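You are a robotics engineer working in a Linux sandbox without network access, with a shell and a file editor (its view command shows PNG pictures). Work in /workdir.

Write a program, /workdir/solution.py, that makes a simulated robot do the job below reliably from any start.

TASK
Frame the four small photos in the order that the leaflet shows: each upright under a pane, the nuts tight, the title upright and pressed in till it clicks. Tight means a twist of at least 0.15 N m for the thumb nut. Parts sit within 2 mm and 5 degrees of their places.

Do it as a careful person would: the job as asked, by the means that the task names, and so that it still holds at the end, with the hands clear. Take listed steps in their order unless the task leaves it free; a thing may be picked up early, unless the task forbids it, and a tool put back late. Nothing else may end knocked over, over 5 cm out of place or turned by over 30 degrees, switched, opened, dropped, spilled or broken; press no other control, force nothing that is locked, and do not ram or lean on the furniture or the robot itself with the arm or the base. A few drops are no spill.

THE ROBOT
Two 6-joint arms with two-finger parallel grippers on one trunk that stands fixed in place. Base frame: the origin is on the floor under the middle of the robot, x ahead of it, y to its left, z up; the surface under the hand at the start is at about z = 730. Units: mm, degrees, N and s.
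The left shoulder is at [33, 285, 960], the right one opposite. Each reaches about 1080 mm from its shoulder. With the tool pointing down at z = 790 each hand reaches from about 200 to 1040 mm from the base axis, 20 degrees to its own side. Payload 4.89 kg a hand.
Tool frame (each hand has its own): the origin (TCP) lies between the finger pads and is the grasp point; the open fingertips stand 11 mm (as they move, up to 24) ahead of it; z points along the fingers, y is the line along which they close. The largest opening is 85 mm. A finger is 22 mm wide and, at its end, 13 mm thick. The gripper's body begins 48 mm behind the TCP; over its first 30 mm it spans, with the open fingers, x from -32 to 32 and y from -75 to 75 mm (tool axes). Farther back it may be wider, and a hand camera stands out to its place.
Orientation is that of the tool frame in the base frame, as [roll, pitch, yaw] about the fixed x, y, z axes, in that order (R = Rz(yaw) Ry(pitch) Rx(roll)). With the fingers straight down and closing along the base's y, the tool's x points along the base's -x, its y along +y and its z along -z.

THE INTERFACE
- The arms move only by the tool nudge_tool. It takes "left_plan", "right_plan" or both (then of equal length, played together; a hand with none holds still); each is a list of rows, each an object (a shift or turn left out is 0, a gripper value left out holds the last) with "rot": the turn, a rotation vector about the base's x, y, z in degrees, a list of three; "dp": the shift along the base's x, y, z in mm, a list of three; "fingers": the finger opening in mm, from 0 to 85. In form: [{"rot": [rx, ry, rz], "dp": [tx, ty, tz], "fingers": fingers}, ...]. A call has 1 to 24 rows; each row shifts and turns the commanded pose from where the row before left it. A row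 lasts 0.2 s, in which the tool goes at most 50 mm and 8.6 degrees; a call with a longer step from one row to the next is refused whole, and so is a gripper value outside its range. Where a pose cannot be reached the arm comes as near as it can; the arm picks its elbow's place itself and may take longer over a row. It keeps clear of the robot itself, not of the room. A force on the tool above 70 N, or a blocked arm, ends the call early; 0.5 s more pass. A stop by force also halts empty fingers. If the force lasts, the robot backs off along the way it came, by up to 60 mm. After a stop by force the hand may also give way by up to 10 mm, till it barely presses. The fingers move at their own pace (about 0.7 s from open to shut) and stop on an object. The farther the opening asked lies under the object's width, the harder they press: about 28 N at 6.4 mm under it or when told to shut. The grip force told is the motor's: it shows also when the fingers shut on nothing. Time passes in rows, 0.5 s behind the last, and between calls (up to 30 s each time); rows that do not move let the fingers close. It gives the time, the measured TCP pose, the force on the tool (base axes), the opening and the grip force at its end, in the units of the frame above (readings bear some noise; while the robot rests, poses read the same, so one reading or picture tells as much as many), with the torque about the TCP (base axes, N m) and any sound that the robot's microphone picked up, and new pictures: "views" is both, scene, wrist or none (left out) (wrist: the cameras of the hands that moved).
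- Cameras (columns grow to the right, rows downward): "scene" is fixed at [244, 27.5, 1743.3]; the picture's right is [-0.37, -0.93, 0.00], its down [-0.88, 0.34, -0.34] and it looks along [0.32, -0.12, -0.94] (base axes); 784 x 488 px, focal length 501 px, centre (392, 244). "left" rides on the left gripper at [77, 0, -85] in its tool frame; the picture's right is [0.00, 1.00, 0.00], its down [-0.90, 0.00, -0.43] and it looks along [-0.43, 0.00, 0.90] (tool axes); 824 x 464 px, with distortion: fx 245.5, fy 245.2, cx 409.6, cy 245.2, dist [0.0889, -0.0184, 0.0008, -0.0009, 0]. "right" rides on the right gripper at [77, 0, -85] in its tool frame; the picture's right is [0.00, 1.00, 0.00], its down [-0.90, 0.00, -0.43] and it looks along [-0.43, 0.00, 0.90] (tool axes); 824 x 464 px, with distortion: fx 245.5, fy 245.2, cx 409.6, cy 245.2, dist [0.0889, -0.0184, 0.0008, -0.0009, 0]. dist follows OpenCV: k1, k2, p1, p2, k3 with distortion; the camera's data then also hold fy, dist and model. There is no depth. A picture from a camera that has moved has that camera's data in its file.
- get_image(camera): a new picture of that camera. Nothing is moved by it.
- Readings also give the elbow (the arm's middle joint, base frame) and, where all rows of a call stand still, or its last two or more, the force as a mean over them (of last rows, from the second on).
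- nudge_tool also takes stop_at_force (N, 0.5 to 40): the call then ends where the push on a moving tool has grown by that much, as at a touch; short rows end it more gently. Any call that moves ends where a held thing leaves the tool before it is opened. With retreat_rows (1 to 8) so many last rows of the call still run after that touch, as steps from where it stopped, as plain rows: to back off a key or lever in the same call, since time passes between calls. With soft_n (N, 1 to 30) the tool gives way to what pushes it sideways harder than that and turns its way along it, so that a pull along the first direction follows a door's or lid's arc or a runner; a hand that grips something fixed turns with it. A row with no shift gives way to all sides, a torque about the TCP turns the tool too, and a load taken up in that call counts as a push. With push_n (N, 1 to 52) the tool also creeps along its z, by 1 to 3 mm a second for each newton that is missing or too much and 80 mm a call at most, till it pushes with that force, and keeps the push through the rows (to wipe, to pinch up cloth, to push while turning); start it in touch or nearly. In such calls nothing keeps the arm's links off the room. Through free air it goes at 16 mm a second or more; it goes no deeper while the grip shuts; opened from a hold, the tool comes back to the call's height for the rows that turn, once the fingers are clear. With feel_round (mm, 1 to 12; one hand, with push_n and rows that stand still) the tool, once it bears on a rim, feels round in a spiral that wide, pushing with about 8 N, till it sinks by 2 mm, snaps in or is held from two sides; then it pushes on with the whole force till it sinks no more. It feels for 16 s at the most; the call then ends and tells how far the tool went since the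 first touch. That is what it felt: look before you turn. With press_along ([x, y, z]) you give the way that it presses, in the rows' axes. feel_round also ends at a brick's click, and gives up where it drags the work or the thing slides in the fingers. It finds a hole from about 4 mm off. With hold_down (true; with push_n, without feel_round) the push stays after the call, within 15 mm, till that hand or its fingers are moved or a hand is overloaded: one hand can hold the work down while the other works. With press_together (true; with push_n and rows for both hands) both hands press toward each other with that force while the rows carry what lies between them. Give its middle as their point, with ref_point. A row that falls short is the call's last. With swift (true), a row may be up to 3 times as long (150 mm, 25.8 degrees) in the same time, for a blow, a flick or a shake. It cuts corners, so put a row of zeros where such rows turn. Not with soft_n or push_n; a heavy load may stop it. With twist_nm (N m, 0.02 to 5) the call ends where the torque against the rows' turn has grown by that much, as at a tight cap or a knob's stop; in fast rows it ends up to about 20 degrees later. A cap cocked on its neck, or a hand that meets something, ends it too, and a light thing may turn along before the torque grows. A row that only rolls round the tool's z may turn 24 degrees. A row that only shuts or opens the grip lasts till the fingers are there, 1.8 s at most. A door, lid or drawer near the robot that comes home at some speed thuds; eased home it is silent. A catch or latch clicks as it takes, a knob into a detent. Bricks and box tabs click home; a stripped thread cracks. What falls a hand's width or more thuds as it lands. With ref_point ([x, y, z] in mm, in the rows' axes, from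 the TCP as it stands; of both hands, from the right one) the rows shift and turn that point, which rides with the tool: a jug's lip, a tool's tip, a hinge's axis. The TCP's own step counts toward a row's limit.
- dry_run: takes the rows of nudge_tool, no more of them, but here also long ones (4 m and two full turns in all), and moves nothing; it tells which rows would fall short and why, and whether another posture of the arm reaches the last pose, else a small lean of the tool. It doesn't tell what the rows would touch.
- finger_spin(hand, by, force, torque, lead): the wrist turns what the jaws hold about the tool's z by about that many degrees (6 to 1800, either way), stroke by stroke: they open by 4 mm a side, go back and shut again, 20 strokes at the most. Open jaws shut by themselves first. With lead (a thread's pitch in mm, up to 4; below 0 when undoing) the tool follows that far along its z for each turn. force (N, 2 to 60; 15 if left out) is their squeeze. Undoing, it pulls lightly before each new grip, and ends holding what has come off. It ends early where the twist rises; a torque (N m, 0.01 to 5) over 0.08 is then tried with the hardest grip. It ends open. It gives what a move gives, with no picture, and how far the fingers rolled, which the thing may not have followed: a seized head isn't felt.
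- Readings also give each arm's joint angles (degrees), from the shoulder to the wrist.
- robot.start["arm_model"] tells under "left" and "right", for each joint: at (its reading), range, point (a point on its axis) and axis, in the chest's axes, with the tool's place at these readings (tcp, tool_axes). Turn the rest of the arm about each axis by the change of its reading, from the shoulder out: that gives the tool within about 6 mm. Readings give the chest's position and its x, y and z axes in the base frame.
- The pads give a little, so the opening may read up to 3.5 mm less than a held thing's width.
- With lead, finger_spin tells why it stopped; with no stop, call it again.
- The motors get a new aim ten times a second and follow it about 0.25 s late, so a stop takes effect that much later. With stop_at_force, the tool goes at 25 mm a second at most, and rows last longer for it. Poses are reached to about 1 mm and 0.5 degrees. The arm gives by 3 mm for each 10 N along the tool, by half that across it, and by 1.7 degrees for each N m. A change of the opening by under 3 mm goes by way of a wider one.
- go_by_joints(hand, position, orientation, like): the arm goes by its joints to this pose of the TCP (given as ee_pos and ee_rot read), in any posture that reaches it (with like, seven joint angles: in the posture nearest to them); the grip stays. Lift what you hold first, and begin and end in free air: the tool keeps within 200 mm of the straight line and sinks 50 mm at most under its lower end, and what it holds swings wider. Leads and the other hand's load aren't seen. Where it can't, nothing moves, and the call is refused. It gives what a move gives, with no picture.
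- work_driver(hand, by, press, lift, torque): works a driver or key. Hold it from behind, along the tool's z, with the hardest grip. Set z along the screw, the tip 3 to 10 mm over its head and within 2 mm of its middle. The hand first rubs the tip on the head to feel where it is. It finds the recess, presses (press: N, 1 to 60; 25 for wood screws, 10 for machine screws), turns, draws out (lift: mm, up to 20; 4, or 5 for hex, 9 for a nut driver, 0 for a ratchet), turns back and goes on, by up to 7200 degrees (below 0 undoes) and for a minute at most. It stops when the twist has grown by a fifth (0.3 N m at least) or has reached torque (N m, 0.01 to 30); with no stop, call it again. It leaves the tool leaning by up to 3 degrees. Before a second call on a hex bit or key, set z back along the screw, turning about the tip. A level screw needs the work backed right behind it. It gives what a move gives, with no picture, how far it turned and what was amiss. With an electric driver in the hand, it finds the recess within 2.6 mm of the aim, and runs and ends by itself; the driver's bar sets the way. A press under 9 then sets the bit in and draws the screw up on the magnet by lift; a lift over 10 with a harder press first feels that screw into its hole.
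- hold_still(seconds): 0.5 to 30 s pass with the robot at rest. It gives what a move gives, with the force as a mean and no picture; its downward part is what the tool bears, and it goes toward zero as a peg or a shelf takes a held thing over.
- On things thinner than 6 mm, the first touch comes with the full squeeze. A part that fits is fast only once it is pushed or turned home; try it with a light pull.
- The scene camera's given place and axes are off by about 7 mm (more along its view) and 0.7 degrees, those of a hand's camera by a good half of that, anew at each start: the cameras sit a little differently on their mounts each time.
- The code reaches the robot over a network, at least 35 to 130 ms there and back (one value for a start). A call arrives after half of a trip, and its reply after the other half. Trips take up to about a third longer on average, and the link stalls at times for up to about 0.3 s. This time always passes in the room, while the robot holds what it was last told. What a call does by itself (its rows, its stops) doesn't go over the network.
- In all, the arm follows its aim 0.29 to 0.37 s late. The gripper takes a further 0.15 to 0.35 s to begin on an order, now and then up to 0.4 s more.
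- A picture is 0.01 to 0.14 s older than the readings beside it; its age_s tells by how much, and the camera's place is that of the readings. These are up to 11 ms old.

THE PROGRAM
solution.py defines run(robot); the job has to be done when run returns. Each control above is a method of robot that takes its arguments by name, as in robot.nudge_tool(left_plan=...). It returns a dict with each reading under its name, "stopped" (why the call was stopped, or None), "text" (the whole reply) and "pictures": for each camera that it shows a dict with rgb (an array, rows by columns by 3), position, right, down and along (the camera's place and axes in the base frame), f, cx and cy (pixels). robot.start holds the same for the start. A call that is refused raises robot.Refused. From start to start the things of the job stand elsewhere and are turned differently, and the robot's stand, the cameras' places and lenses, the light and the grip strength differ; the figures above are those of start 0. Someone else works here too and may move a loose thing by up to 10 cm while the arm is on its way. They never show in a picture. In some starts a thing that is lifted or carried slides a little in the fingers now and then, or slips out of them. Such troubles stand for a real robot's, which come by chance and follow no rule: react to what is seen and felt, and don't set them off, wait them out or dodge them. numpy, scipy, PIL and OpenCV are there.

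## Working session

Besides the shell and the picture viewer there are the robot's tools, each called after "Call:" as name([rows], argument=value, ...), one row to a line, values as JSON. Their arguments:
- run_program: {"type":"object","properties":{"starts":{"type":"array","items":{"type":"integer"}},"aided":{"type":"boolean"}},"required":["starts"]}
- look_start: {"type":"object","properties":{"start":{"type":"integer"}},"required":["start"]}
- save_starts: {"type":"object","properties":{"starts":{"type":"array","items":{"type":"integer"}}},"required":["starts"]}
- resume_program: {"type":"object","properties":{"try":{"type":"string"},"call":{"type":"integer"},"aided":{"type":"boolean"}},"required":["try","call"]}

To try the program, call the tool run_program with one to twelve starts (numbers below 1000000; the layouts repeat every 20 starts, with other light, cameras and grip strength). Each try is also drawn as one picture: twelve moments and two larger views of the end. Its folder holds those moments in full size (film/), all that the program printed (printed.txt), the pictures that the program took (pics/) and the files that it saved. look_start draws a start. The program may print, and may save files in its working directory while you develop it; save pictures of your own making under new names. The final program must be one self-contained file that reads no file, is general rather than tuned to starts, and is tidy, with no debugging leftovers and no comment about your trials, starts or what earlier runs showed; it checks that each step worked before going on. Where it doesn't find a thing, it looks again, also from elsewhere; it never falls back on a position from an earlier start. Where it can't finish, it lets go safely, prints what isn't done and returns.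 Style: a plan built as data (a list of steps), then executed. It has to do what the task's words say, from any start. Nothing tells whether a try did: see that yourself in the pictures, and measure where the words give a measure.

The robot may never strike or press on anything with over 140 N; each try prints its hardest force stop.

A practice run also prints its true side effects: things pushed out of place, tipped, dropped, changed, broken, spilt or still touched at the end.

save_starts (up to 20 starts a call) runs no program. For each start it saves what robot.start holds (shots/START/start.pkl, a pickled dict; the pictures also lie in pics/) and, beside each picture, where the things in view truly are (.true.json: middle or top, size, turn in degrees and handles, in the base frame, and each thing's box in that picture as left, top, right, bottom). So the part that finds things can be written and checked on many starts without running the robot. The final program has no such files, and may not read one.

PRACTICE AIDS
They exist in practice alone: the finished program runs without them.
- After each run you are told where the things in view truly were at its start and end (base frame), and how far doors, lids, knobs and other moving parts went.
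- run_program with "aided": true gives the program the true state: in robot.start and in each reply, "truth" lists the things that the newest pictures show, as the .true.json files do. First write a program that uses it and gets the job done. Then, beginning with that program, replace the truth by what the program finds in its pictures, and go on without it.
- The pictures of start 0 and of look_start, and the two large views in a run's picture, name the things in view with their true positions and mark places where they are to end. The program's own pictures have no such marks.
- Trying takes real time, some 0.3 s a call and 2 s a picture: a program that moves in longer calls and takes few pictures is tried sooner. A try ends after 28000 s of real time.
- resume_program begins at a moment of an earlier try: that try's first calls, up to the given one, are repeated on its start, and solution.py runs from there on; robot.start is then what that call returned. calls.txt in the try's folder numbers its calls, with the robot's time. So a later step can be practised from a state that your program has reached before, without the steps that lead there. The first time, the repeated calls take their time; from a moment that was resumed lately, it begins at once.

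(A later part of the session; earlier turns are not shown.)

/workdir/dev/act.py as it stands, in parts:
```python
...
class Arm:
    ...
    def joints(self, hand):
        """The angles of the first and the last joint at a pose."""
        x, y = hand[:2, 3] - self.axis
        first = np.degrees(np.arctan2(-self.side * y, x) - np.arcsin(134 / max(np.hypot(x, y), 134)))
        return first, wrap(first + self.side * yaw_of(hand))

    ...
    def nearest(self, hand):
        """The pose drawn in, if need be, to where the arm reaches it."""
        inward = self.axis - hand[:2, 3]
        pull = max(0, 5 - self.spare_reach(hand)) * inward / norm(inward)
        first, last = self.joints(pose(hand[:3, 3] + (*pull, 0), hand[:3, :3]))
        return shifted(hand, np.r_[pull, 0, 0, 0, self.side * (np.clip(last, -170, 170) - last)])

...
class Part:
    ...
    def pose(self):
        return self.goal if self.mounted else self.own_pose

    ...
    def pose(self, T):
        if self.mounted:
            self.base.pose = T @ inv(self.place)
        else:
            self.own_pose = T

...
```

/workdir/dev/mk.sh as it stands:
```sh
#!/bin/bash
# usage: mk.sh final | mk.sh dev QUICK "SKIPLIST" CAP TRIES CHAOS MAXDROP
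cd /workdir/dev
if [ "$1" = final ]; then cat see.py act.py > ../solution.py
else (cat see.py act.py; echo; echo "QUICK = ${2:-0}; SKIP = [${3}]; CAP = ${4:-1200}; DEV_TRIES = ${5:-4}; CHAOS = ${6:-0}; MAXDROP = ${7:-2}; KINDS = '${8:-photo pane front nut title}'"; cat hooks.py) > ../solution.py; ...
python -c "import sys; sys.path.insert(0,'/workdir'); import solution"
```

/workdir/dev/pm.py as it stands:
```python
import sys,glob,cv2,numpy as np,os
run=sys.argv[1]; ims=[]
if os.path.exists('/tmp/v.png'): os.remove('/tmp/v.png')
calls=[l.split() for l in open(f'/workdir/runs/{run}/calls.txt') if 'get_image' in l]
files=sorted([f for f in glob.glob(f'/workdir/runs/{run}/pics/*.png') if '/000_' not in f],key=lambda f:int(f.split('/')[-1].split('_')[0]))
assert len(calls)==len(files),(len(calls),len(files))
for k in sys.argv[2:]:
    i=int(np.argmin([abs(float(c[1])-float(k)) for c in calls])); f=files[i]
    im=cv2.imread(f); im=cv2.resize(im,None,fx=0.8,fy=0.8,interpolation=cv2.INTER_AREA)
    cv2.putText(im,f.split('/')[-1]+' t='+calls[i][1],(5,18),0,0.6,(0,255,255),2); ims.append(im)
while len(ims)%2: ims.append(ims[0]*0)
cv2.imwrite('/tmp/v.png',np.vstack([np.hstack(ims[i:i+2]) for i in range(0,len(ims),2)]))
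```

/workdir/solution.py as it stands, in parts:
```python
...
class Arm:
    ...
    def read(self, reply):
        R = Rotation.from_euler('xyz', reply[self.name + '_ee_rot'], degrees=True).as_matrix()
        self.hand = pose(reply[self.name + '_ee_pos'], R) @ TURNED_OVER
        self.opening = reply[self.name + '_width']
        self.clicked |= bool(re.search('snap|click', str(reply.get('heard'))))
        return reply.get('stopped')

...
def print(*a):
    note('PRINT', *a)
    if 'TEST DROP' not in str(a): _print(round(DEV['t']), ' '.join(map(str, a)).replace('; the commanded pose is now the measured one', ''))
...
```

```bash
cd /workdir; awk '$1>=755 && $1<=800' runs/016_start121/notes.txt | cut -c1-200; python dev/pm.py 016_start121 772 775 778 790
```

```text
 756.6       . 434 r nudge_ 7 [ -0.1  -0.1 -30.2] [] {'stop_at_force': 6} -> [ 805.3 -268.7  778. ] [-165.1  -11.7  128.8] F [-0.1  0.4  0.6] w 26.7   
 758.5       . 435 r nudge_ 6 [  0.   0. -10.] [] {'stop_at_force': 5} -> [ 805.6 -268.9  768. ] [-165.2  -11.7  128.8] F [-0.1  0.8 -0.1] w 26.7   
 759.5       . 436 r nudge_ 2 [0. 0. 1.] []  -> [ 805.7 -268.8  769.2] [-165.2  -11.7  128.8] F [ 1.5 -0.4 -0.1] w 26.7   
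 760.6       . 437 r nudge_ 2 [-0.1  0.  -0.9] []  -> [ 805.6 -268.8  768.2] [-165.2  -11.7  128.8] F [ 0.6 -0.2  0.4] w 26.7   
 762.0       . 438 r nudge_ 1 [0 0 0] [6]  -> [ 805.7 -268.9  768.4] [-165.2  -11.7  128.8] F [-0.5  0.5  0.3] w 15.9   
 762.0   took title right held [ -0.5   0.  -25.6] y90.0 t1.1 direct True cost 37.51
 763.5       . 439 r nudge_ 4 [0. 0. 6.] []  -> [ 805.2 -269.1  774.7] [-165.2  -11.7  128.8] F [ 0.3  0.  -0.1] w 15.9   
 765.0       . 440 r nudge_ 4 [ 0.   0.  48.8] []  -> [ 805.9 -268.7  823.1] [-165.2  -11.7  128.8] F [-0.2  0.7  0.7] w 15.9   
 768.7       . 442 r nudge_ 6 [-96.7 206.1   0. ] [22]  -> [709.7 -63.1 822.9] [-173.7   -0.4  102.7] F [ 0.6  0.4 -0.8] w 24.0 TEST DROP  
 768.7 PRINT title: TEST DROP
 769.5       . 443 r nudge_ 1 [0 0 0] [23]  -> [709.7 -63.1 822.9] [-173.7   -0.4  102.7] F [ 0.1  0.5 -0.6] w 24.0   
 770.9       . 444 r nudge_ 3 [ 0.   0.  77.1] []  -> [709.2 -62.9 899.9] [-173.8   -0.4  102.7] F [-0.2  0.6 -0.3] w 24.0   
 774.6       . 445 r nudge_ 15 [-259.5 -457.   100. ] []  -> [ 449.5 -518.8 1000.1] [-179.8   -0.1 -179.9] F [ 0.2 -0.7  0.4] w 24.0   
 778.3       . 446 l nudge_ 15 [ 271.1 -440.3 -108.9] [85]  -> [722.4  78.5 891.3] [179.8   0.  179.9] F [-0.4  0.  -0.1] w 84.6   
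 778.3     look 96
 779.6       . 448 l nudge_ 3 [ -0.2 -39.8 -30.1] [85]  -> [722.5  38.8 861.1] [179.8   0.1 179.9] F [ 0.3 -0.3  0.1] w 84.6   
 779.6     look 97
 779.6     fit inspect front [706.6  39.7 761.1] y-0.9 t0.6 moved [0.2 0.1 0.1] agree 0.83 sight 0.98 err [-0.4 -0.3 -0.9] yaw 0.1 truetilt 0
 779.6     fit inspect front [706.6  39.7 761.1] y-0.9 t0.6 moved [0.2 0.1 8.1] agree 0.83 sight 0.98 err [-0.4 -0.3 -0.9] yaw 0.1 truetilt 0
 779.6     fit inspect front [706.6  39.7 761.1] y-0.9 t0.6 moved [ 0.2  0.1 -7.9] agree 0.83 sight 0.98 err [-0.4 -0.3 -0.9] yaw 0.1 truetilt 0
 779.6     fit grounded front [706.6  39.7 761. ] y-0.8 t0.0 moved [0. 0. 0.] agree 0.82 sight 0.98 err [-0.4 -0.3 -1. ] yaw 0.2 truetilt 0
 779.6   inspect front left True [706.6  39.7 761. ] y-0.8 t0.0
 781.3       . 450 l nudge_ 2 [ 0.  0. 39.] []  -> [722.3  39.7 900.6] [179.9   0.1 179.9] F [-0.7  0.2 -0.3] w 84.6   
 785.2       . 451 l nudge_ 16 [-271.7  480.5   99.9] []  -> [ 450.   520.8 1000. ] [179.9   0.1 179.9] F [ 0.3 -0.4  0.5] w 84.6   
 788.8       . 452 r nudge_ 14 [ 277.7  416.7 -122.6] [85]  -> [ 728.3 -101.   875.7] [-179.7   -0.7  179.6] F [ 0.4 -0.6 -1.2] w 84.8   
 788.8     look 98
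 790.1       . 454 r nudge_ 3 [ 0.7 79.5  0.2] [85]  -> [728.6 -21.5 877.5] [-179.6   -0.7  179.6] F [ 0.  -0.1  0.5] w 84.8   
 790.1     look 99
 790.1   search title [650.7  27.9 768.4] y-179.6 t36.0 err [-64.3 163.9   3.4] yaw 169.4 truetilt 95
 794.5       . 456 r nudge_ 3 [-71.6   0.7 -28.9] [85]  -> [657.5 -21.4 849.7] [-180.     0.1 -178.8] F [ 0.1 -0.3 -0.9] w 84.8   
 794.5     look 100
 795.9       . 458 r nudge_ 3 [ -6.3  49.8 -25.3] [85]  -> [650.9  27.8 823.7] [-179.9   -0.1 -178.3] F [ 0.2 -0.4 -0.7] w 84.8   
 795.9     look 101
 795.9     fit inspect title [650.3  28.1 756.9] y178.8 t29.8 moved [ -0.4   0.1 -11.5] agree 0.71 sight 1.0 err [-64.7 164.1  -8.1] yaw 167.8 truetilt 95
 795.9     fit inspect title [650.6  29.2 756.9] y178.8 t32.0 moved [-0.1  1.3 -3.5] agree 0.69 sight 1.0 err [-64.4 165.2  -8.1] yaw 167.8 truetilt 95
 795.9     fit inspect title [638.4   9.7 795.2] y179.2 t56.4 moved [-12.3 -18.3  18.8] agree 0.55 sight 1.0 err [-76.6 145.7  30.2] yaw 168.2 truetilt 95
 795.9   inspect title right False [650.7  27.9 768.4] y-179.6 t36.0
 797.4       . 460 r nudge_ 3 [ 0.   0.  76.5] []  -> [651.1  28.1 900.1] [-179.9   -0.1 -178.4] F [ 0.1 -0.1  0.5] w 84.8   
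```

View /tmp/v.png

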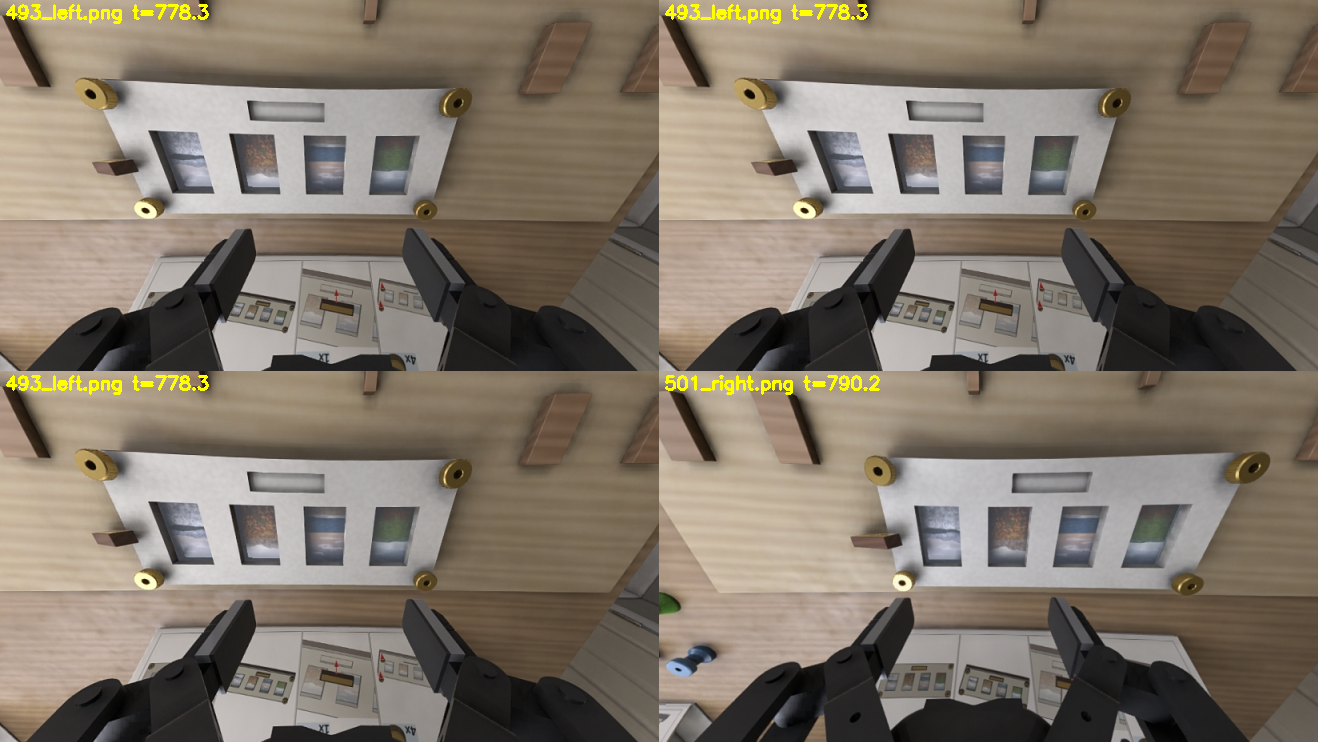

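```bash
cd /workdir/dev; ./mk.sh final; cd ..; awk 'length>120{print FILENAME": "FNR": "length}' solution.py; wc -l solution.py; python - <<'E'
import ast,re
s=open('/workdir/solution.py').read(); t=ast.parse(s)
names=set()
for n in ast.walk(t):
    if isinstance(n,(ast.FunctionDef,ast.ClassDef)): names.add(n.name)
for n in t.body:
    if isinstance(n,ast.Assign):
        for x in ast.walk(n.targets[0]):
            if isinstance(x,ast.Name): names.add(x.id)
    if isinstance(n,(ast.Import,ast.ImportFrom)):
        for a in n.names: names.add(a.asname or a.name)
print([n for n in names if len(re.findall(r'\b'+n+r'\b',s))<2])
for f in ast.walk(t):
    if isinstance(f,ast.FunctionDef):
        st={x.id for x in ast.walk(f) if isinstance(x,ast.Name) and isinstance(x.ctx,ast.Store)}|{a.arg for a in f.args.args}
        ld={x.id for x in ast.walk(f) if isinstance(x,ast.Name) and isinstance(x.ctx,ast.Load)}
        u=st-ld-{'_','self'}
        if u: print(f.name,u)
E
grep -n -i 'open(\|truth\|trial\|debug\|start [0-9]' solution.py; md5sum solution.py
```

```text
1514 solution.py
['run']
nearest {'first'}
5b7e80cb407b90e95f1833c87de0c34f  solution.py
```

Call:
run_program(starts=[300,301,303,304,305,306,307,308,309,311,314,319])

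```text
start 300: the simulator could not run this start; take another

start 301: the simulator could not run this start; take another

start 303: the simulator could not run this start; take another

start 304: the simulator could not run this start; take another

start 305: the simulator could not run this start; take another

start 306: the simulator could not run this start; take another

start 307: the simulator could not run this start; take another

start 308: the simulator could not run this start; take another

start 309: the simulator could not run this start; take another

start 311: the simulator could not run this start; take another

start 314: the simulator could not run this start; take another

start 319: the simulator could not run this start; take another
```

```bash
df -h /workdir /tmp | cat; du -sh /workdir/runs; ls /workdir/runs | tail -15; free -m; ps aux --sort=-%cpu | head -5 | cut -c1-150
```

```text
Filesystem      Size  Used Avail Use% Mounted on
/dev/vda        252G  7.3G   74G   9% /
/dev/vda        252G  7.3G   74G   9% /
5.8G	/workdir/runs
032_start264
032_start266
032_start268
033_start300
033_start301
033_start303
033_start304
033_start305
033_start306
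033_start307
033_start308
033_start309
033_start311
033_start314
033_start319
               total        used        free      shared  buff/cache   available
Mem:            3987         360        3473          13         399        3626
Swap:              0           0           0
USER       PID %CPU %MEM    VSZ   RSS TTY      STAT START   TIME COMMAND
root         1  0.8  0.3  68216 13460 ?        S<Ll Dec21   4:24 /process_api --firecracker-init --addr 0.0.0.0:2024 --max-ws-buffer-size 32768 --bloc
root      5287  0.7  0.0      0     0 ?        I    Dec21   0:54 [kdamond.0]
root      6250  0.0  0.0      0     0 ?        I    00:36   0:00 [kworker/1:1-virtio_vsock]
```

```bash
cd /workdir/runs; ls -la 033_start300 033_start319; for d in 033_*; do echo $d $(ls $d/pics 2>/dev/null | wc -l) $(tail -1 $d/calls.txt 2>/dev/null); done
```

```text
033_start300:
total 104
drwxr-xr-x   4 agent agent  4096 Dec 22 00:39 .
drwxr-xr-x 154 agent agent  4096 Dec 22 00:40 ..
drwxr-xr-x   2 agent agent 20480 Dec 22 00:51 .link
drwxr-xr-x   2 agent agent  4096 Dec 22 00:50 pics
-rw-r--r--   1 agent agent     0 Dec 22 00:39 printed.txt
-rw-r--r--   1 agent agent 72550 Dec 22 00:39 solution.py

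033_start319:
total 104
drwxr-xr-x   4 agent agent  4096 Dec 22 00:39 .
drwxr-xr-x 154 agent agent  4096 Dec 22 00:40 ..
drwxr-xr-x   2 agent agent 20480 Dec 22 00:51 .link
drwxr-xr-x   2 agent agent  4096 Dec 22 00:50 pics
-rw-r--r--   1 agent agent     0 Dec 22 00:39 printed.txt
-rw-r--r--   1 agent agent 72550 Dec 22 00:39 solution.py
033_start300 110
033_start301 104
033_start303 104
033_start304 108
033_start305 112
033_start306 118
033_start307 108
033_start308 104
033_start309 108
033_start311 116
033_start314 104
033_start319 112
```

```bash
cd /workdir/dev; python - <<'E'
s=open('act.py').read()
a="        first, last = self.joints(pose(hand[:3, 3] + (*pull, 0), hand[:3, :3]))\n"
assert s.count(a)==1
s=s.replace(a,"        last = self.joints(pose(hand[:3, 3] + (*pull, 0), hand[:3, :3]))[1]\n")
open('act.py','w').write(s)
E
./mk.sh final; md5sum ../solution.py
```

```text
d3d581102e30ef09898b215c0f21bfa4  ../solution.py
```

Call:
run_program(starts=[320,321,323,324,325,326])

```text
start 320: the program ran to its end; ended at 1496 s after 505 calls; force stops 0; side effects: none; picture: runs/034_start320/film.png
truly, at the start (base frame, mm): pocketed back board middle [707.0, -50.0, 757.0], turned -90.0 degrees; small poppy photo middle [625.0, 285.0, 751.0], turned -86.0 degrees; acrylic pane middle [515.0, -385.0, 751.0], turned -93.0 degrees; small beach photo middle [515.0, 190.0, 751.0], turned -89.0 degrees; acrylic pane middle [515.0, -290.0, 751.0], turned -91.0 degrees; small autumn photo middle [625.0, 190.0, 751.0], turned -92.0 degrees; acrylic pane middle [625.0, -385.0, 751.0], turned -89.0 degrees; small snow photo middle [515.0, 285.0, 751.0], turned -95.0 degrees; acrylic pane middle [625.0, -290.0, 751.0], turned -87.0 degrees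; four-window front middle [530.0, -50.0, 754.0], turned -90.0 degrees; thumb nut middle [697.0, 156.0, 744.0], turned -71.0 degrees; thumb nut middle [637.0, 359.0, 739.0], turned -11.0 degrees; thumb nut middle [799.0, 173.0, 744.0], turned 41.0 degrees; thumb nut middle [699.0, 251.0, 744.0], turned 45.0 degrees; title plate middle [725.0, -264.0, 745.0], turned -122.0 degrees; seasons frame parts board middle [625.0, -50.0, 739.0], turned -90.0 degrees
truly, at the end (base frame, mm): pocketed back board middle [706.0, -52.0, 757.0], turned -92.0 degrees; small poppy photo middle [716.0, 56.0, 751.0], turned -92.0 degrees; acrylic pane middle [714.0, -16.0, 755.0], turned -92.0 degrees; small beach photo middle [714.0, -16.0, 751.0], turned -91.0 degrees; acrylic pane middle [712.0, -88.0, 755.0], turned -92.0 degrees; small autumn photo middle [712.0, -88.0, 751.0], turned -92.0 degrees; acrylic pane middle [710.0, -160.0, 755.0], turned -92.0 degrees; small snow photo middle [710.0, -160.0, 751.0], turned -92.0 degrees; acrylic pane middle [716.0, 56.0, 755.0], turned -92.0 degrees; four-window front middle [706.0, -52.0, 762.0], turned -92.0 degrees; thumb nut middle [763.0, 95.0, 772.0], turned -95.0 degrees; thumb nut middle [754.0, -201.0, 772.0], turned -124.0 degrees; thumb nut middle [657.0, 98.0, 772.0], turned 21.0 degrees; thumb nut middle [648.0, -198.0, 772.0], turned 28.0 degrees; title plate middle [660.0, -50.0, 768.0], turned -91.0 degrees; round foot middle [720.0, -545.0, 739.0], turned -90.0 degrees

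start 321: the program ran to its end; ended at 1579 s after 520 calls; force stops 0; side effects: none; picture: runs/034_start321/film.png
truly, at the start (base frame, mm): pocketed back board middle [704.0, 42.0, 757.0], turned -91.0 degrees; small poppy photo middle [626.0, 378.0, 751.0], turned -87.0 degrees; acrylic pane middle [508.0, -290.0, 751.0], turned -94.0 degrees; small beach photo middle [515.0, 284.0, 751.0], turned -90.0 degrees; acrylic pane middle [509.0, -195.0, 751.0], turned -92.0 degrees; small autumn photo middle [625.0, 283.0, 751.0], turned -93.0 degrees; acrylic pane middle [618.0, -292.0, 751.0], turned -90.0 degrees; small snow photo middle [516.0, 379.0, 751.0], turned -96.0 degrees; acrylic pane middle [619.0, -197.0, 751.0], turned -88.0 degrees; four-window front middle [527.0, 44.0, 754.0], turned -91.0 degrees; thumb nut middle [806.0, 323.0, 740.0], turned 47.0 degrees; thumb nut middle [722.0, 316.0, 744.0], turned -30.0 degrees; thumb nut middle [770.0, 422.0, 744.0], turned -154.0 degrees; thumb nut middle [788.0, 243.0, 744.0], turned 167.0 degrees; title plate middle [795.0, -269.0, 745.0], turned -50.0 degrees; seasons frame parts board middle [622.0, 43.0, 739.0], turned -91.0 degrees
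truly, at the end (base frame, mm): pocketed back board middle [705.0, 44.0, 757.0], turned -92.0 degrees; small poppy photo middle [716.0, 151.0, 751.0], turned -92.0 degrees; acrylic pane middle [713.0, 79.0, 755.0], turned -92.0 degrees; small beach photo middle [713.0, 80.0, 751.0], turned -92.0 degrees; acrylic pane middle [708.0, -65.0, 755.0], turned -92.0 degrees; small autumn photo middle [711.0, 8.0, 751.0], turned -92.0 degrees; acrylic pane middle [711.0, 7.0, 755.0], turned -92.0 degrees; small snow photo middle [709.0, -64.0, 751.0], turned -92.0 degrees; acrylic pane middle [716.0, 151.0, 755.0], turned -92.0 degrees; four-window front middle [705.0, 45.0, 762.0], turned -92.0 degrees; thumb nut middle [753.0, -106.0, 772.0], turned 16.0 degrees; thumb nut middle [657.0, 194.0, 772.0], turned -49.0 degrees; thumb nut middle [763.0, 190.0, 772.0], turned -175.0 degrees; thumb nut middle [647.0, -102.0, 772.0], turned 149.0 degrees; title plate middle [659.0, 46.0, 768.0], turned -92.0 degrees; finial collar middle [720.0, -525.0, 735.0], turned -90.0 degrees

start 323: the program ran to its end; ended at 1643 s after 546 calls; force stops 0; side effects: none; picture: runs/034_start323/film.png
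truly, at the start (base frame, mm): pocketed back board middle [769.0, -9.0, 757.0], turned -88.0 degrees; small poppy photo middle [657.0, 341.0, 751.0], turned -86.0 degrees; acrylic pane middle [550.0, -329.0, 751.0], turned -93.0 degrees; small beach photo middle [547.0, 246.0, 751.0], turned -89.0 degrees; acrylic pane middle [549.0, -234.0, 751.0], turned -91.0 degrees; small autumn photo middle [657.0, 246.0, 751.0], turned -92.0 degrees; acrylic pane middle [660.0, -329.0, 751.0], turned -89.0 degrees; small snow photo middle [547.0, 341.0, 751.0], turned -95.0 degrees; acrylic pane middle [659.0, -234.0, 751.0], turned -87.0 degrees; four-window front middle [563.0, 6.0, 754.0], turned -90.0 degrees; thumb nut middle [637.0, 413.0, 740.0], turned -135.0 degrees; thumb nut middle [770.0, 215.0, 744.0], turned -40.0 degrees; thumb nut middle [746.0, 284.0, 744.0], turned -103.0 degrees; thumb nut middle [532.0, 404.0, 744.0], turned 125.0 degrees; title plate middle [748.0, -349.0, 745.0], turned 71.0 degrees; seasons frame parts board middle [658.0, 6.0, 739.0], turned -90.0 degrees
truly, at the end (base frame, mm): pocketed back board middle [769.0, -11.0, 757.0], turned -89.0 degrees; small poppy photo middle [774.0, 97.0, 751.0], turned -89.0 degrees; acrylic pane middle [775.0, 25.0, 755.0], turned -88.0 degrees; small beach photo middle [775.0, 25.0, 751.0], turned -89.0 degrees; acrylic pane middle [779.0, -119.0, 755.0], turned -89.0 degrees; small autumn photo middle [777.0, -47.0, 751.0], turned -89.0 degrees; acrylic pane middle [777.0, -47.0, 755.0], turned -89.0 degrees; small snow photo middle [779.0, -119.0, 751.0], turned -89.0 degrees; acrylic pane middle [774.0, 97.0, 755.0], turned -89.0 degrees; four-window front middle [769.0, -12.0, 762.0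], turned -89.0 degrees; thumb nut middle [826.0, -158.0, 772.0], turned 125.0 degrees; thumb nut middle [720.0, -160.0, 772.0], turned -53.0 degrees; thumb nut middle [713.0, 136.0, 772.0], turned -126.0 degrees; thumb nut middle [819.0, 138.0, 772.0], turned 102.0 degrees; title plate middle [723.0, -13.0, 768.0], turned -89.0 degrees; finial collar middle [770.0, -525.0, 735.0], turned -90.0 degrees
nut 2: stopped in row 3 (left hand): the held thing left the tool; the commanded pose is now the measured one

start 324: the program ran to its end; ended at 1631 s after 516 calls; force stops 0; side effects: none; picture: runs/034_start324/film.png
truly, at the start (base frame, mm): pocketed back board middle [707.0, 0.0, 757.0], turned -90.0 degrees; small poppy photo middle [625.0, 335.0, 751.0], turned -86.0 degrees; acrylic pane middle [515.0, -335.0, 751.0], turned -93.0 degrees; small beach photo middle [515.0, 240.0, 751.0], turned -89.0 degrees; acrylic pane middle [515.0, -240.0, 751.0], turned -91.0 degrees; small autumn photo middle [625.0, 240.0, 751.0], turned -92.0 degrees; acrylic pane middle [625.0, -335.0, 751.0], turned -89.0 degrees; small snow photo middle [515.0, 335.0, 751.0], turned -95.0 degrees; acrylic pane middle [625.0, -240.0, 751.0], turned -87.0 degrees; four-window front middle [530.0, 0.0, 754.0], turned -90.0 degrees; thumb nut middle [877.0, 281.0, 735.0], turned 91.0 degrees; thumb nut middle [724.0, 405.0, 741.0], turned -8.0 degrees; thumb nut middle [801.0, 408.0, 740.0], turned -56.0 degrees; thumb nut middle [768.0, 206.0, 744.0], turned -178.0 degrees; title plate middle [774.0, -338.0, 745.0], turned -99.0 degrees; round foot middle [720.0, -495.0, 739.0], turned -90.0 degrees
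truly, at the end (base frame, mm): pocketed back board middle [712.0, 6.0, 757.0], turned -90.0 degrees; small poppy photo middle [719.0, 114.0, 751.0], turned -90.0 degrees; acrylic pane middle [719.0, 42.0, 755.0], turned -90.0 degrees; small beach photo middle [719.0, 42.0, 751.0], turned -90.0 degrees; acrylic pane middle [720.0, -102.0, 755.0], turned -89.0 degrees; small autumn photo middle [719.0, -30.0, 751.0], turned -90.0 degrees; acrylic pane middle [719.0, -30.0, 755.0], turned -90.0 degrees; small snow photo middle [720.0, -102.0, 751.0], turned -89.0 degrees; acrylic pane middle [719.0, 114.0, 755.0], turned -90.0 degrees; four-window front middle [712.0, 6.0, 762.0], turned -90.0 degrees; thumb nut middle [660.0, -142.0, 772.0], turned 74.0 degrees; thumb nut middle [766.0, -141.0, 772.0], turned -113.0 degrees; thumb nut middle [658.0, 154.0, 772.0], turned -163.0 degrees; thumb nut middle [764.0, 155.0, 772.0], turned 168.0 degrees; title plate middle [666.0, 6.0, 768.0], turned -89.0 degrees; round foot middle [720.0, -495.0, 739.0], turned -90.0 degrees

start 325: the program ran to its end; ended at 1785 s after 626 calls; force stops 0; side effects: none; picture: runs/034_start325/film.png
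truly, at the start (base frame, mm): pocketed back board middle [893.0, -94.0, 757.0], turned 90.0 degrees; small poppy photo middle [775.0, 335.0, 751.0], turned -86.0 degrees; acrylic pane middle [665.0, -335.0, 751.0], turned -93.0 degrees; small beach photo middle [665.0, 240.0, 751.0], turned -89.0 degrees; acrylic pane middle [665.0, -240.0, 751.0], turned -91.0 degrees; small autumn photo middle [775.0, 240.0, 751.0], turned -92.0 degrees; acrylic pane middle [775.0, -335.0, 751.0], turned -89.0 degrees; small snow photo middle [665.0, 335.0, 751.0], turned -95.0 degrees; acrylic pane middle [775.0, -240.0, 751.0], turned -87.0 degrees; four-window front middle [680.0, 0.0, 754.0], turned -90.0 degrees; thumb nut middle [875.0, 410.0, 739.0], turned -7.0 degrees; thumb nut middle [846.0, 97.0, 744.0], turned 138.0 degrees; thumb nut middle [921.0, 408.0, 740.0], turned -3.0 degrees; thumb nut middle [975.0, 250.0, 735.0], turned 162.0 degrees; title plate middle [913.0, -359.0, 745.0], turned 153.0 degrees; seasons frame parts board middle [775.0, 0.0, 739.0], turned -90.0 degrees
truly, at the end (base frame, mm): pocketed back board middle [853.0, -118.0, 757.0], turned 103.0 degrees; small poppy photo middle [870.0, -224.0, 751.0], turned 103.0 degrees; acrylic pane middle [822.0, -14.0, 755.0], turned -77.0 degrees; small beach photo middle [854.0, -154.0, 751.0], turned 103.0 degrees; acrylic pane middle [838.0, -84.0, 755.0], turned -77.0 degrees; small autumn photo middle [838.0, -85.0, 751.0], turned 103.0 degrees; acrylic pane middle [854.0, -154.0, 755.0], turned -77.0 degrees; small snow photo middle [822.0, -14.0, 751.0], turned 103.0 degrees; acrylic pane middle [871.0, -224.0, 755.0], turned -77.0 degrees; four-window front middle [852.0, -117.0, 762.0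], turned 103.0 degrees; thumb nut middle [767.0, 14.0, 772.0], turned -124.0 degrees; thumb nut middle [835.0, -274.0, 772.0], turned 117.0 degrees; thumb nut middle [938.0, -250.0, 772.0], turned -120.0 degrees; thumb nut middle [871.0, 39.0, 772.0], turned 141.0 degrees; title plate middle [897.0, -107.0, 768.0], turned 103.0 degrees

start 326: the program ran to its end; ended at 1616 s after 528 calls; force stops 0; side effects: none; picture: runs/034_start326/film.png
truly, at the start (base frame, mm): pocketed back board middle [691.0, 95.0, 757.0], turned -91.0 degrees; small poppy photo middle [614.0, 431.0, 751.0], turned -87.0 degrees; acrylic pane middle [493.0, -237.0, 751.0], turned -94.0 degrees; small beach photo middle [503.0, 338.0, 751.0], turned -90.0 degrees; acrylic pane middle [495.0, -142.0, 751.0], turned -92.0 degrees; small autumn photo middle [613.0, 336.0, 751.0], turned -93.0 degrees; acrylic pane middle [603.0, -238.0, 751.0], turned -90.0 degrees; small snow photo middle [505.0, 433.0, 751.0], turned -96.0 degrees; acrylic pane middle [605.0, -143.0, 751.0], turned -88.0 degrees; four-window front middle [514.0, 98.0, 754.0], turned -91.0 degrees; thumb nut middle [694.0, 493.0, 744.0], turned -179.0 degrees; thumb nut middle [785.0, 341.0, 744.0], turned 131.0 degrees; thumb nut middle [717.0, 353.0, 744.0], turned 54.0 degrees; thumb nut middle [809.0, 446.0, 735.0], turned 36.0 degrees; title plate middle [714.0, -128.0, 745.0], turned 35.0 degrees; seasons frame parts board middle [609.0, 97.0, 739.0], turned -91.0 degrees
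truly, at the end (base frame, mm): pocketed back board middle [693.0, 93.0, 757.0], turned -91.0 degrees; small poppy photo middle [701.0, 201.0, 751.0], turned -91.0 degrees; acrylic pane middle [700.0, 57.0, 755.0], turned -91.0 degrees; small beach photo middle [701.0, 129.0, 751.0], turned -91.0 degrees; acrylic pane middle [699.0, -15.0, 755.0], turned -91.0 degrees; small autumn photo middle [700.0, 57.0, 751.0], turned -91.0 degrees; acrylic pane middle [701.0, 129.0, 755.0], turned -91.0 degrees; small snow photo middle [699.0, -15.0, 751.0], turned -91.0 degrees; acrylic pane middle [701.0, 201.0, 755.0], turned -91.0 degrees; four-window front middle [693.0, 93.0, 762.0], turned -91.0 degrees; thumb nut middle [748.0, 240.0, 772.0], turned 161.0 degrees; thumb nut middle [638.0, -54.0, 772.0], turned 107.0 degrees; thumb nut middle [642.0, 242.0, 772.0], turned 32.0 degrees; thumb nut middle [744.0, -56.0, 772.0], turned -163.0 degrees; title plate middle [647.0, 94.0, 768.0], turned -91.0 degrees; ball bead middle [720.0, -565.0, 744.0], turned -90.0 degrees
spring photo: the spring photo does not go in
```

```bash
cd /workdir; md5sum solution.py runs/034_start320/solution.py; ls runs | tail -8; cat > dev/judge.py <<'E'
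"""Paste a 'truly, at the end' line on stdin: measures each part against its place on the back."""
import re, sys, numpy as np
for line in sys.stdin:
    if 'middle' not in line: continue
    tag = line.split()[0]
    items = [(n.strip(), np.array(eval(p)), float(a)) for n, p, a in re.findall(r'([a-z\- ]+) middle (\[.*?\]), turned (-?[\d.]+)', line)]
    _, b, ba = next(i for i in items if 'back board' in i[0])
    a = np.radians(ba + 90); R = np.array([[np.cos(a), np.sin(a)], [-np.sin(a), np.cos(a)]])
    P = [(7, y) for y in (108, 36, -36, -108)]
    want = {'poppy': ([P[0]], 751, 360), 'beach': ([P[1]], 751, 360), 'autumn': ([P[2]], 751, 360), 'snow': ([P[3]], 751, 360),
            'pane': (P, 755, 180), 'front': ([(0, 0)], 762, 360), 'nut': ([(x, y) for x in (53, -53) for y in (148, -148)], 772, 0), 'title': ([(-46, 0)], 768, 360)}
    out = []
    for n, p, t in items:
        for k, (pl, z, per) in want.items():
            if k in n:
                d = min(np.linalg.norm(R @ (p - b)[:2] - q) for q in pl)
                out.append((k, d, p[2] - z, abs((t - ba + per / 2) % per - per / 2) if per else 0))
    print(tag, len(out), 'parts; worst xy %.1f z %.0f turn %.0f' % tuple(max(abs(o[i]) for o in out) for i in (1, 2, 3)))
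E
```

```text
d3d581102e30ef09898b215c0f21bfa4  solution.py
d3d581102e30ef09898b215c0f21bfa4  runs/034_start320/solution.py
033_start314
033_start319
034_start320
034_start321
034_start323
034_start324
034_start325
034_start326
```

View /workdir/runs/034_start326/film.png

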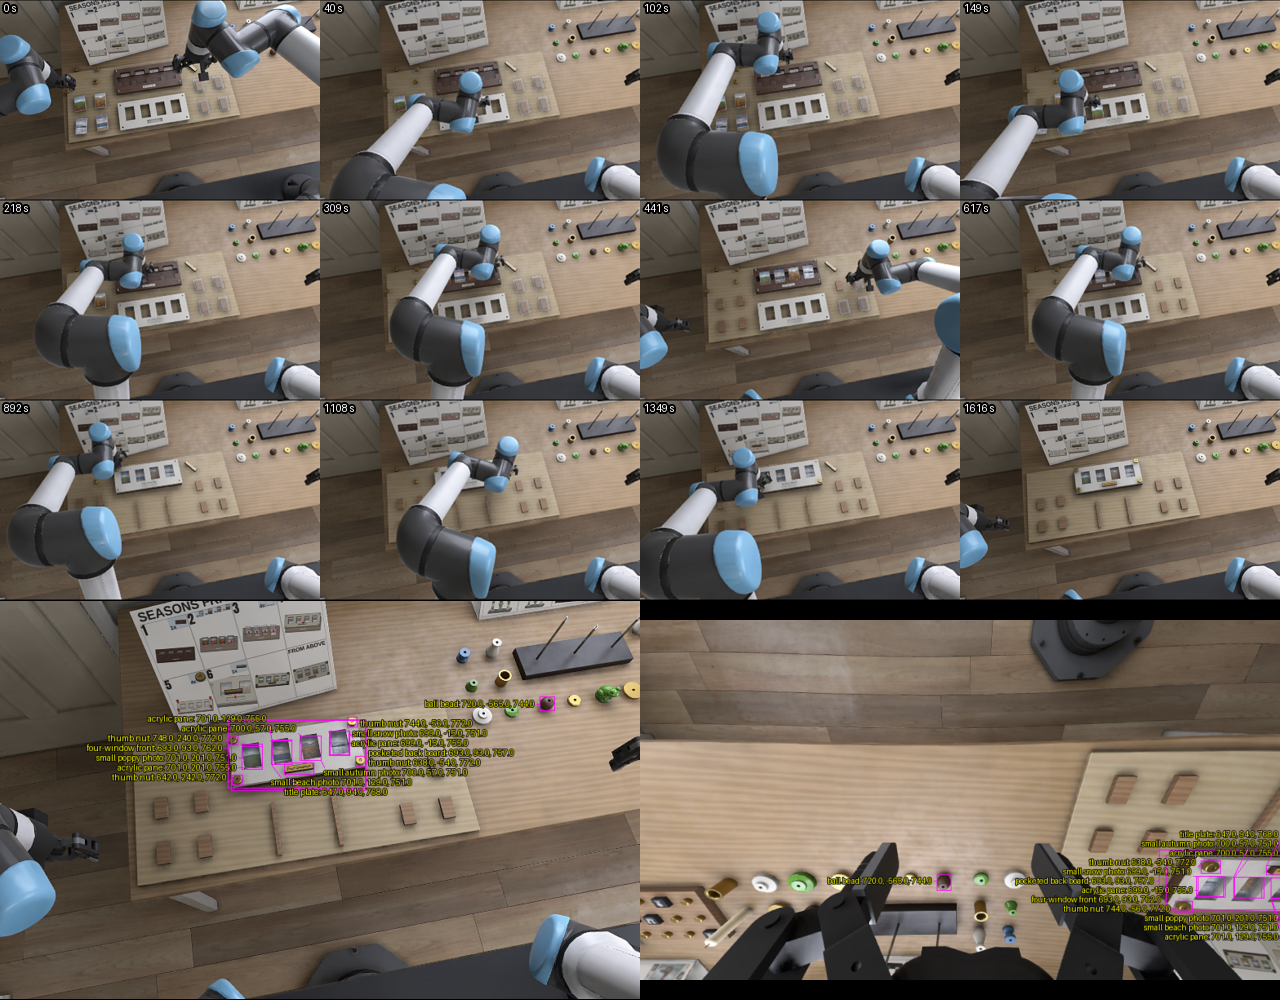

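```bash
cd /workdir; ls runs/034_start326; python dev/judge.py <<'E'
320 : pocketed back board middle [706.0, -52.0, 757.0], turned -92.0 degrees; small poppy photo middle [716.0, 56.0, 751.0], turned -92.0 degrees; acrylic pane middle [714.0, -16.0, 755.0], turned -92.0 degrees; small beach photo middle [714.0, -16.0, 751.0], turned -91.0 degrees; acrylic pane middle [712.0, -88.0, 755.0], turned -92.0 degrees; small autumn photo middle [712.0, -88.0, 751.0], turned -92.0 degrees; acrylic pane middle [710.0, -160.0, 755.0], turned -92.0 degrees; small snow photo middle [710.0, -160.0, 751.0], turned -92.0 degrees; acrylic pane middle [716.0, 56.0, 755.0], turned -92.0 degrees; four-window front middle [706.0, -52.0, 762.0], turned -92.0 degrees; thumb nut middle [763.0, 95.0, 772.0], turned -95.0 degrees; thumb nut middle [754.0, -201.0, 772.0], turned -124.0 degrees; thumb nut middle [657.0, 98.0, 772.0], turned 21.0 degrees; thumb nut middle [648.0, -198.0, 772.0], turned 28.0 degrees; title plate middle [660.0, -50.0, 768.0], turned -91.0 degrees
321 : pocketed back board middle [705.0, 44.0, 757.0], turned -92.0 degrees; small poppy photo middle [716.0, 151.0, 751.0], turned -92.0 degrees; acrylic pane middle [713.0, 79.0, 755.0], turned -92.0 degrees; small beach photo middle [713.0, 80.0, 751.0], turned -92.0 degrees; acrylic pane middle [708.0, -65.0, 755.0], turned -92.0 degrees; small autumn photo middle [711.0, 8.0, 751.0], turned -92.0 degrees; acrylic pane middle [711.0, 7.0, 755.0], turned -92.0 degrees; small snow photo middle [709.0, -64.0, 751.0], turned -92.0 degrees; acrylic pane middle [716.0, 151.0, 755.0], turned -92.0 degrees; four-window front middle [705.0, 45.0, 762.0], turned -92.0 degrees; thumb nut middle [753.0, -106.0, 772.0], turned 16.0 degrees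; thumb nut middle [657.0, 194.0, 772.0], turned -49.0 degrees; thumb nut middle [763.0, 190.0, 772.0], turned -175.0 degrees; thumb nut middle [647.0, -102.0, 772.0], turned 149.0 degrees; title plate middle [659.0, 46.0, 768.0], turned -92.0 degrees
323 : pocketed back board middle [769.0, -11.0, 757.0], turned -89.0 degrees; small poppy photo middle [774.0, 97.0, 751.0], turned -89.0 degrees; acrylic pane middle [775.0, 25.0, 755.0], turned -88.0 degrees; small beach photo middle [775.0, 25.0, 751.0], turned -89.0 degrees; acrylic pane middle [779.0, -119.0, 755.0], turned -89.0 degrees; small autumn photo middle [777.0, -47.0, 751.0], turned -89.0 degrees; acrylic pane middle [777.0, -47.0, 755.0], turned -89.0 degrees; small snow photo middle [779.0, -119.0, 751.0], turned -89.0 degrees; acrylic pane middle [774.0, 97.0, 755.0], turned -89.0 degrees; four-window front middle [769.0, -12.0, 762.0], turned -89.0 degrees; thumb nut middle [826.0, -158.0, 772.0], turned 125.0 degrees; thumb nut middle [720.0, -160.0, 772.0], turned -53.0 degrees; thumb nut middle [713.0, 136.0, 772.0], turned -126.0 degrees; thumb nut middle [819.0, 138.0, 772.0], turned 102.0 degrees; title plate middle [723.0, -13.0, 768.0], turned -89.0 degrees
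324 : pocketed back board middle [712.0, 6.0, 757.0], turned -90.0 degrees; small poppy photo middle [719.0, 114.0, 751.0], turned -90.0 degrees; acrylic pane middle [719.0, 42.0, 755.0], turned -90.0 degrees; small beach photo middle [719.0, 42.0, 751.0], turned -90.0 degrees; acrylic pane middle [720.0, -102.0, 755.0], turned -89.0 degrees; small autumn photo middle [719.0, -30.0, 751.0], turned -90.0 degrees; acrylic pane middle [719.0, -30.0, 755.0], turned -90.0 degrees; small snow photo middle [720.0, -102.0, 751.0], turned -89.0 degrees; acrylic pane middle [719.0, 114.0, 755.0], turned -90.0 degrees; four-window front middle [712.0, 6.0, 762.0], turned -90.0 degrees; thumb nut middle [660.0, -142.0, 772.0], turned 74.0 degrees; thumb nut middle [766.0, -141.0, 772.0], turned -113.0 degrees; thumb nut middle [658.0, 154.0, 772.0], turned -163.0 degrees; thumb nut middle [764.0, 155.0, 772.0], turned 168.0 degrees; title plate middle [666.0, 6.0, 768.0], turned -89.0 degrees
325 : pocketed back board middle [853.0, -118.0, 757.0], turned 103.0 degrees; small poppy photo middle [870.0, -224.0, 751.0], turned 103.0 degrees; acrylic pane middle [822.0, -14.0, 755.0], turned -77.0 degrees; small beach photo middle [854.0, -154.0, 751.0], turned 103.0 degrees; acrylic pane middle [838.0, -84.0, 755.0], turned -77.0 degrees; small autumn photo middle [838.0, -85.0, 751.0], turned 103.0 degrees; acrylic pane middle [854.0, -154.0, 755.0], turned -77.0 degrees; small snow photo middle [822.0, -14.0, 751.0], turned 103.0 degrees; acrylic pane middle [871.0, -224.0, 755.0], turned -77.0 degrees; four-window front middle [852.0, -117.0, 762.0], turned 103.0 degrees; thumb nut middle [767.0, 14.0, 772.0], turned -124.0 degrees; thumb nut middle [835.0, -274.0, 772.0], turned 117.0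 degrees; thumb nut middle [938.0, -250.0, 772.0], turned -120.0 degrees; thumb nut middle [871.0, 39.0, 772.0], turned 141.0 degrees; title plate middle [897.0, -107.0, 768.0], turned 103.0 degrees
326 : pocketed back board middle [693.0, 93.0, 757.0], turned -91.0 degrees; small poppy photo middle [701.0, 201.0, 751.0], turned -91.0 degrees; acrylic pane middle [700.0, 57.0, 755.0], turned -91.0 degrees; small beach photo middle [701.0, 129.0, 751.0], turned -91.0 degrees; acrylic pane middle [699.0, -15.0, 755.0], turned -91.0 degrees; small autumn photo middle [700.0, 57.0, 751.0], turned -91.0 degrees; acrylic pane middle [701.0, 129.0, 755.0], turned -91.0 degrees; small snow photo middle [699.0, -15.0, 751.0], turned -91.0 degrees; acrylic pane middle [701.0, 201.0, 755.0], turned -91.0 degrees; four-window front middle [693.0, 93.0, 762.0], turned -91.0 degrees; thumb nut middle [748.0, 240.0, 772.0], turned 161.0 degrees; thumb nut middle [638.0, -54.0, 772.0], turned 107.0 degrees; thumb nut middle [642.0, 242.0, 772.0], turned 32.0 degrees; thumb nut middle [744.0, -56.0, 772.0], turned -163.0 degrees; title plate middle [647.0, 94.0, 768.0], turned -91.0 degrees
E
head -3 runs/034_start326/calls.txt; grep -c finger_spin runs/034_*/calls.txt; grep finger_spin runs/034_start326/calls.txt | head -3 | cut -c1-300
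```

```text
calls.txt
film
film.png
pics
printed.txt
solution.py
320 14 parts; worst xy 1.5 z 0 turn 1
321 14 parts; worst xy 1.0 z 0 turn 0
323 14 parts; worst xy 1.4 z 0 turn 1
324 14 parts; worst xy 1.4 z 0 turn 1
325 14 parts; worst xy 1.4 z 0 turn 0
326 14 parts; worst xy 0.9 z 0 turn 0
1 1.8 s nudge_tool
2 5.2 s nudge_tool
3 8.5 s nudge_tool
runs/034_start320/calls.txt:12
runs/034_start321/calls.txt:12
runs/034_start323/calls.txt:12
runs/034_start324/calls.txt:12
runs/034_start325/calls.txt:12
runs/034_start326/calls.txt:12
395 828.1 s finger_spin
397 892.1 s finger_spin
399 937.4 s finger_spin
```

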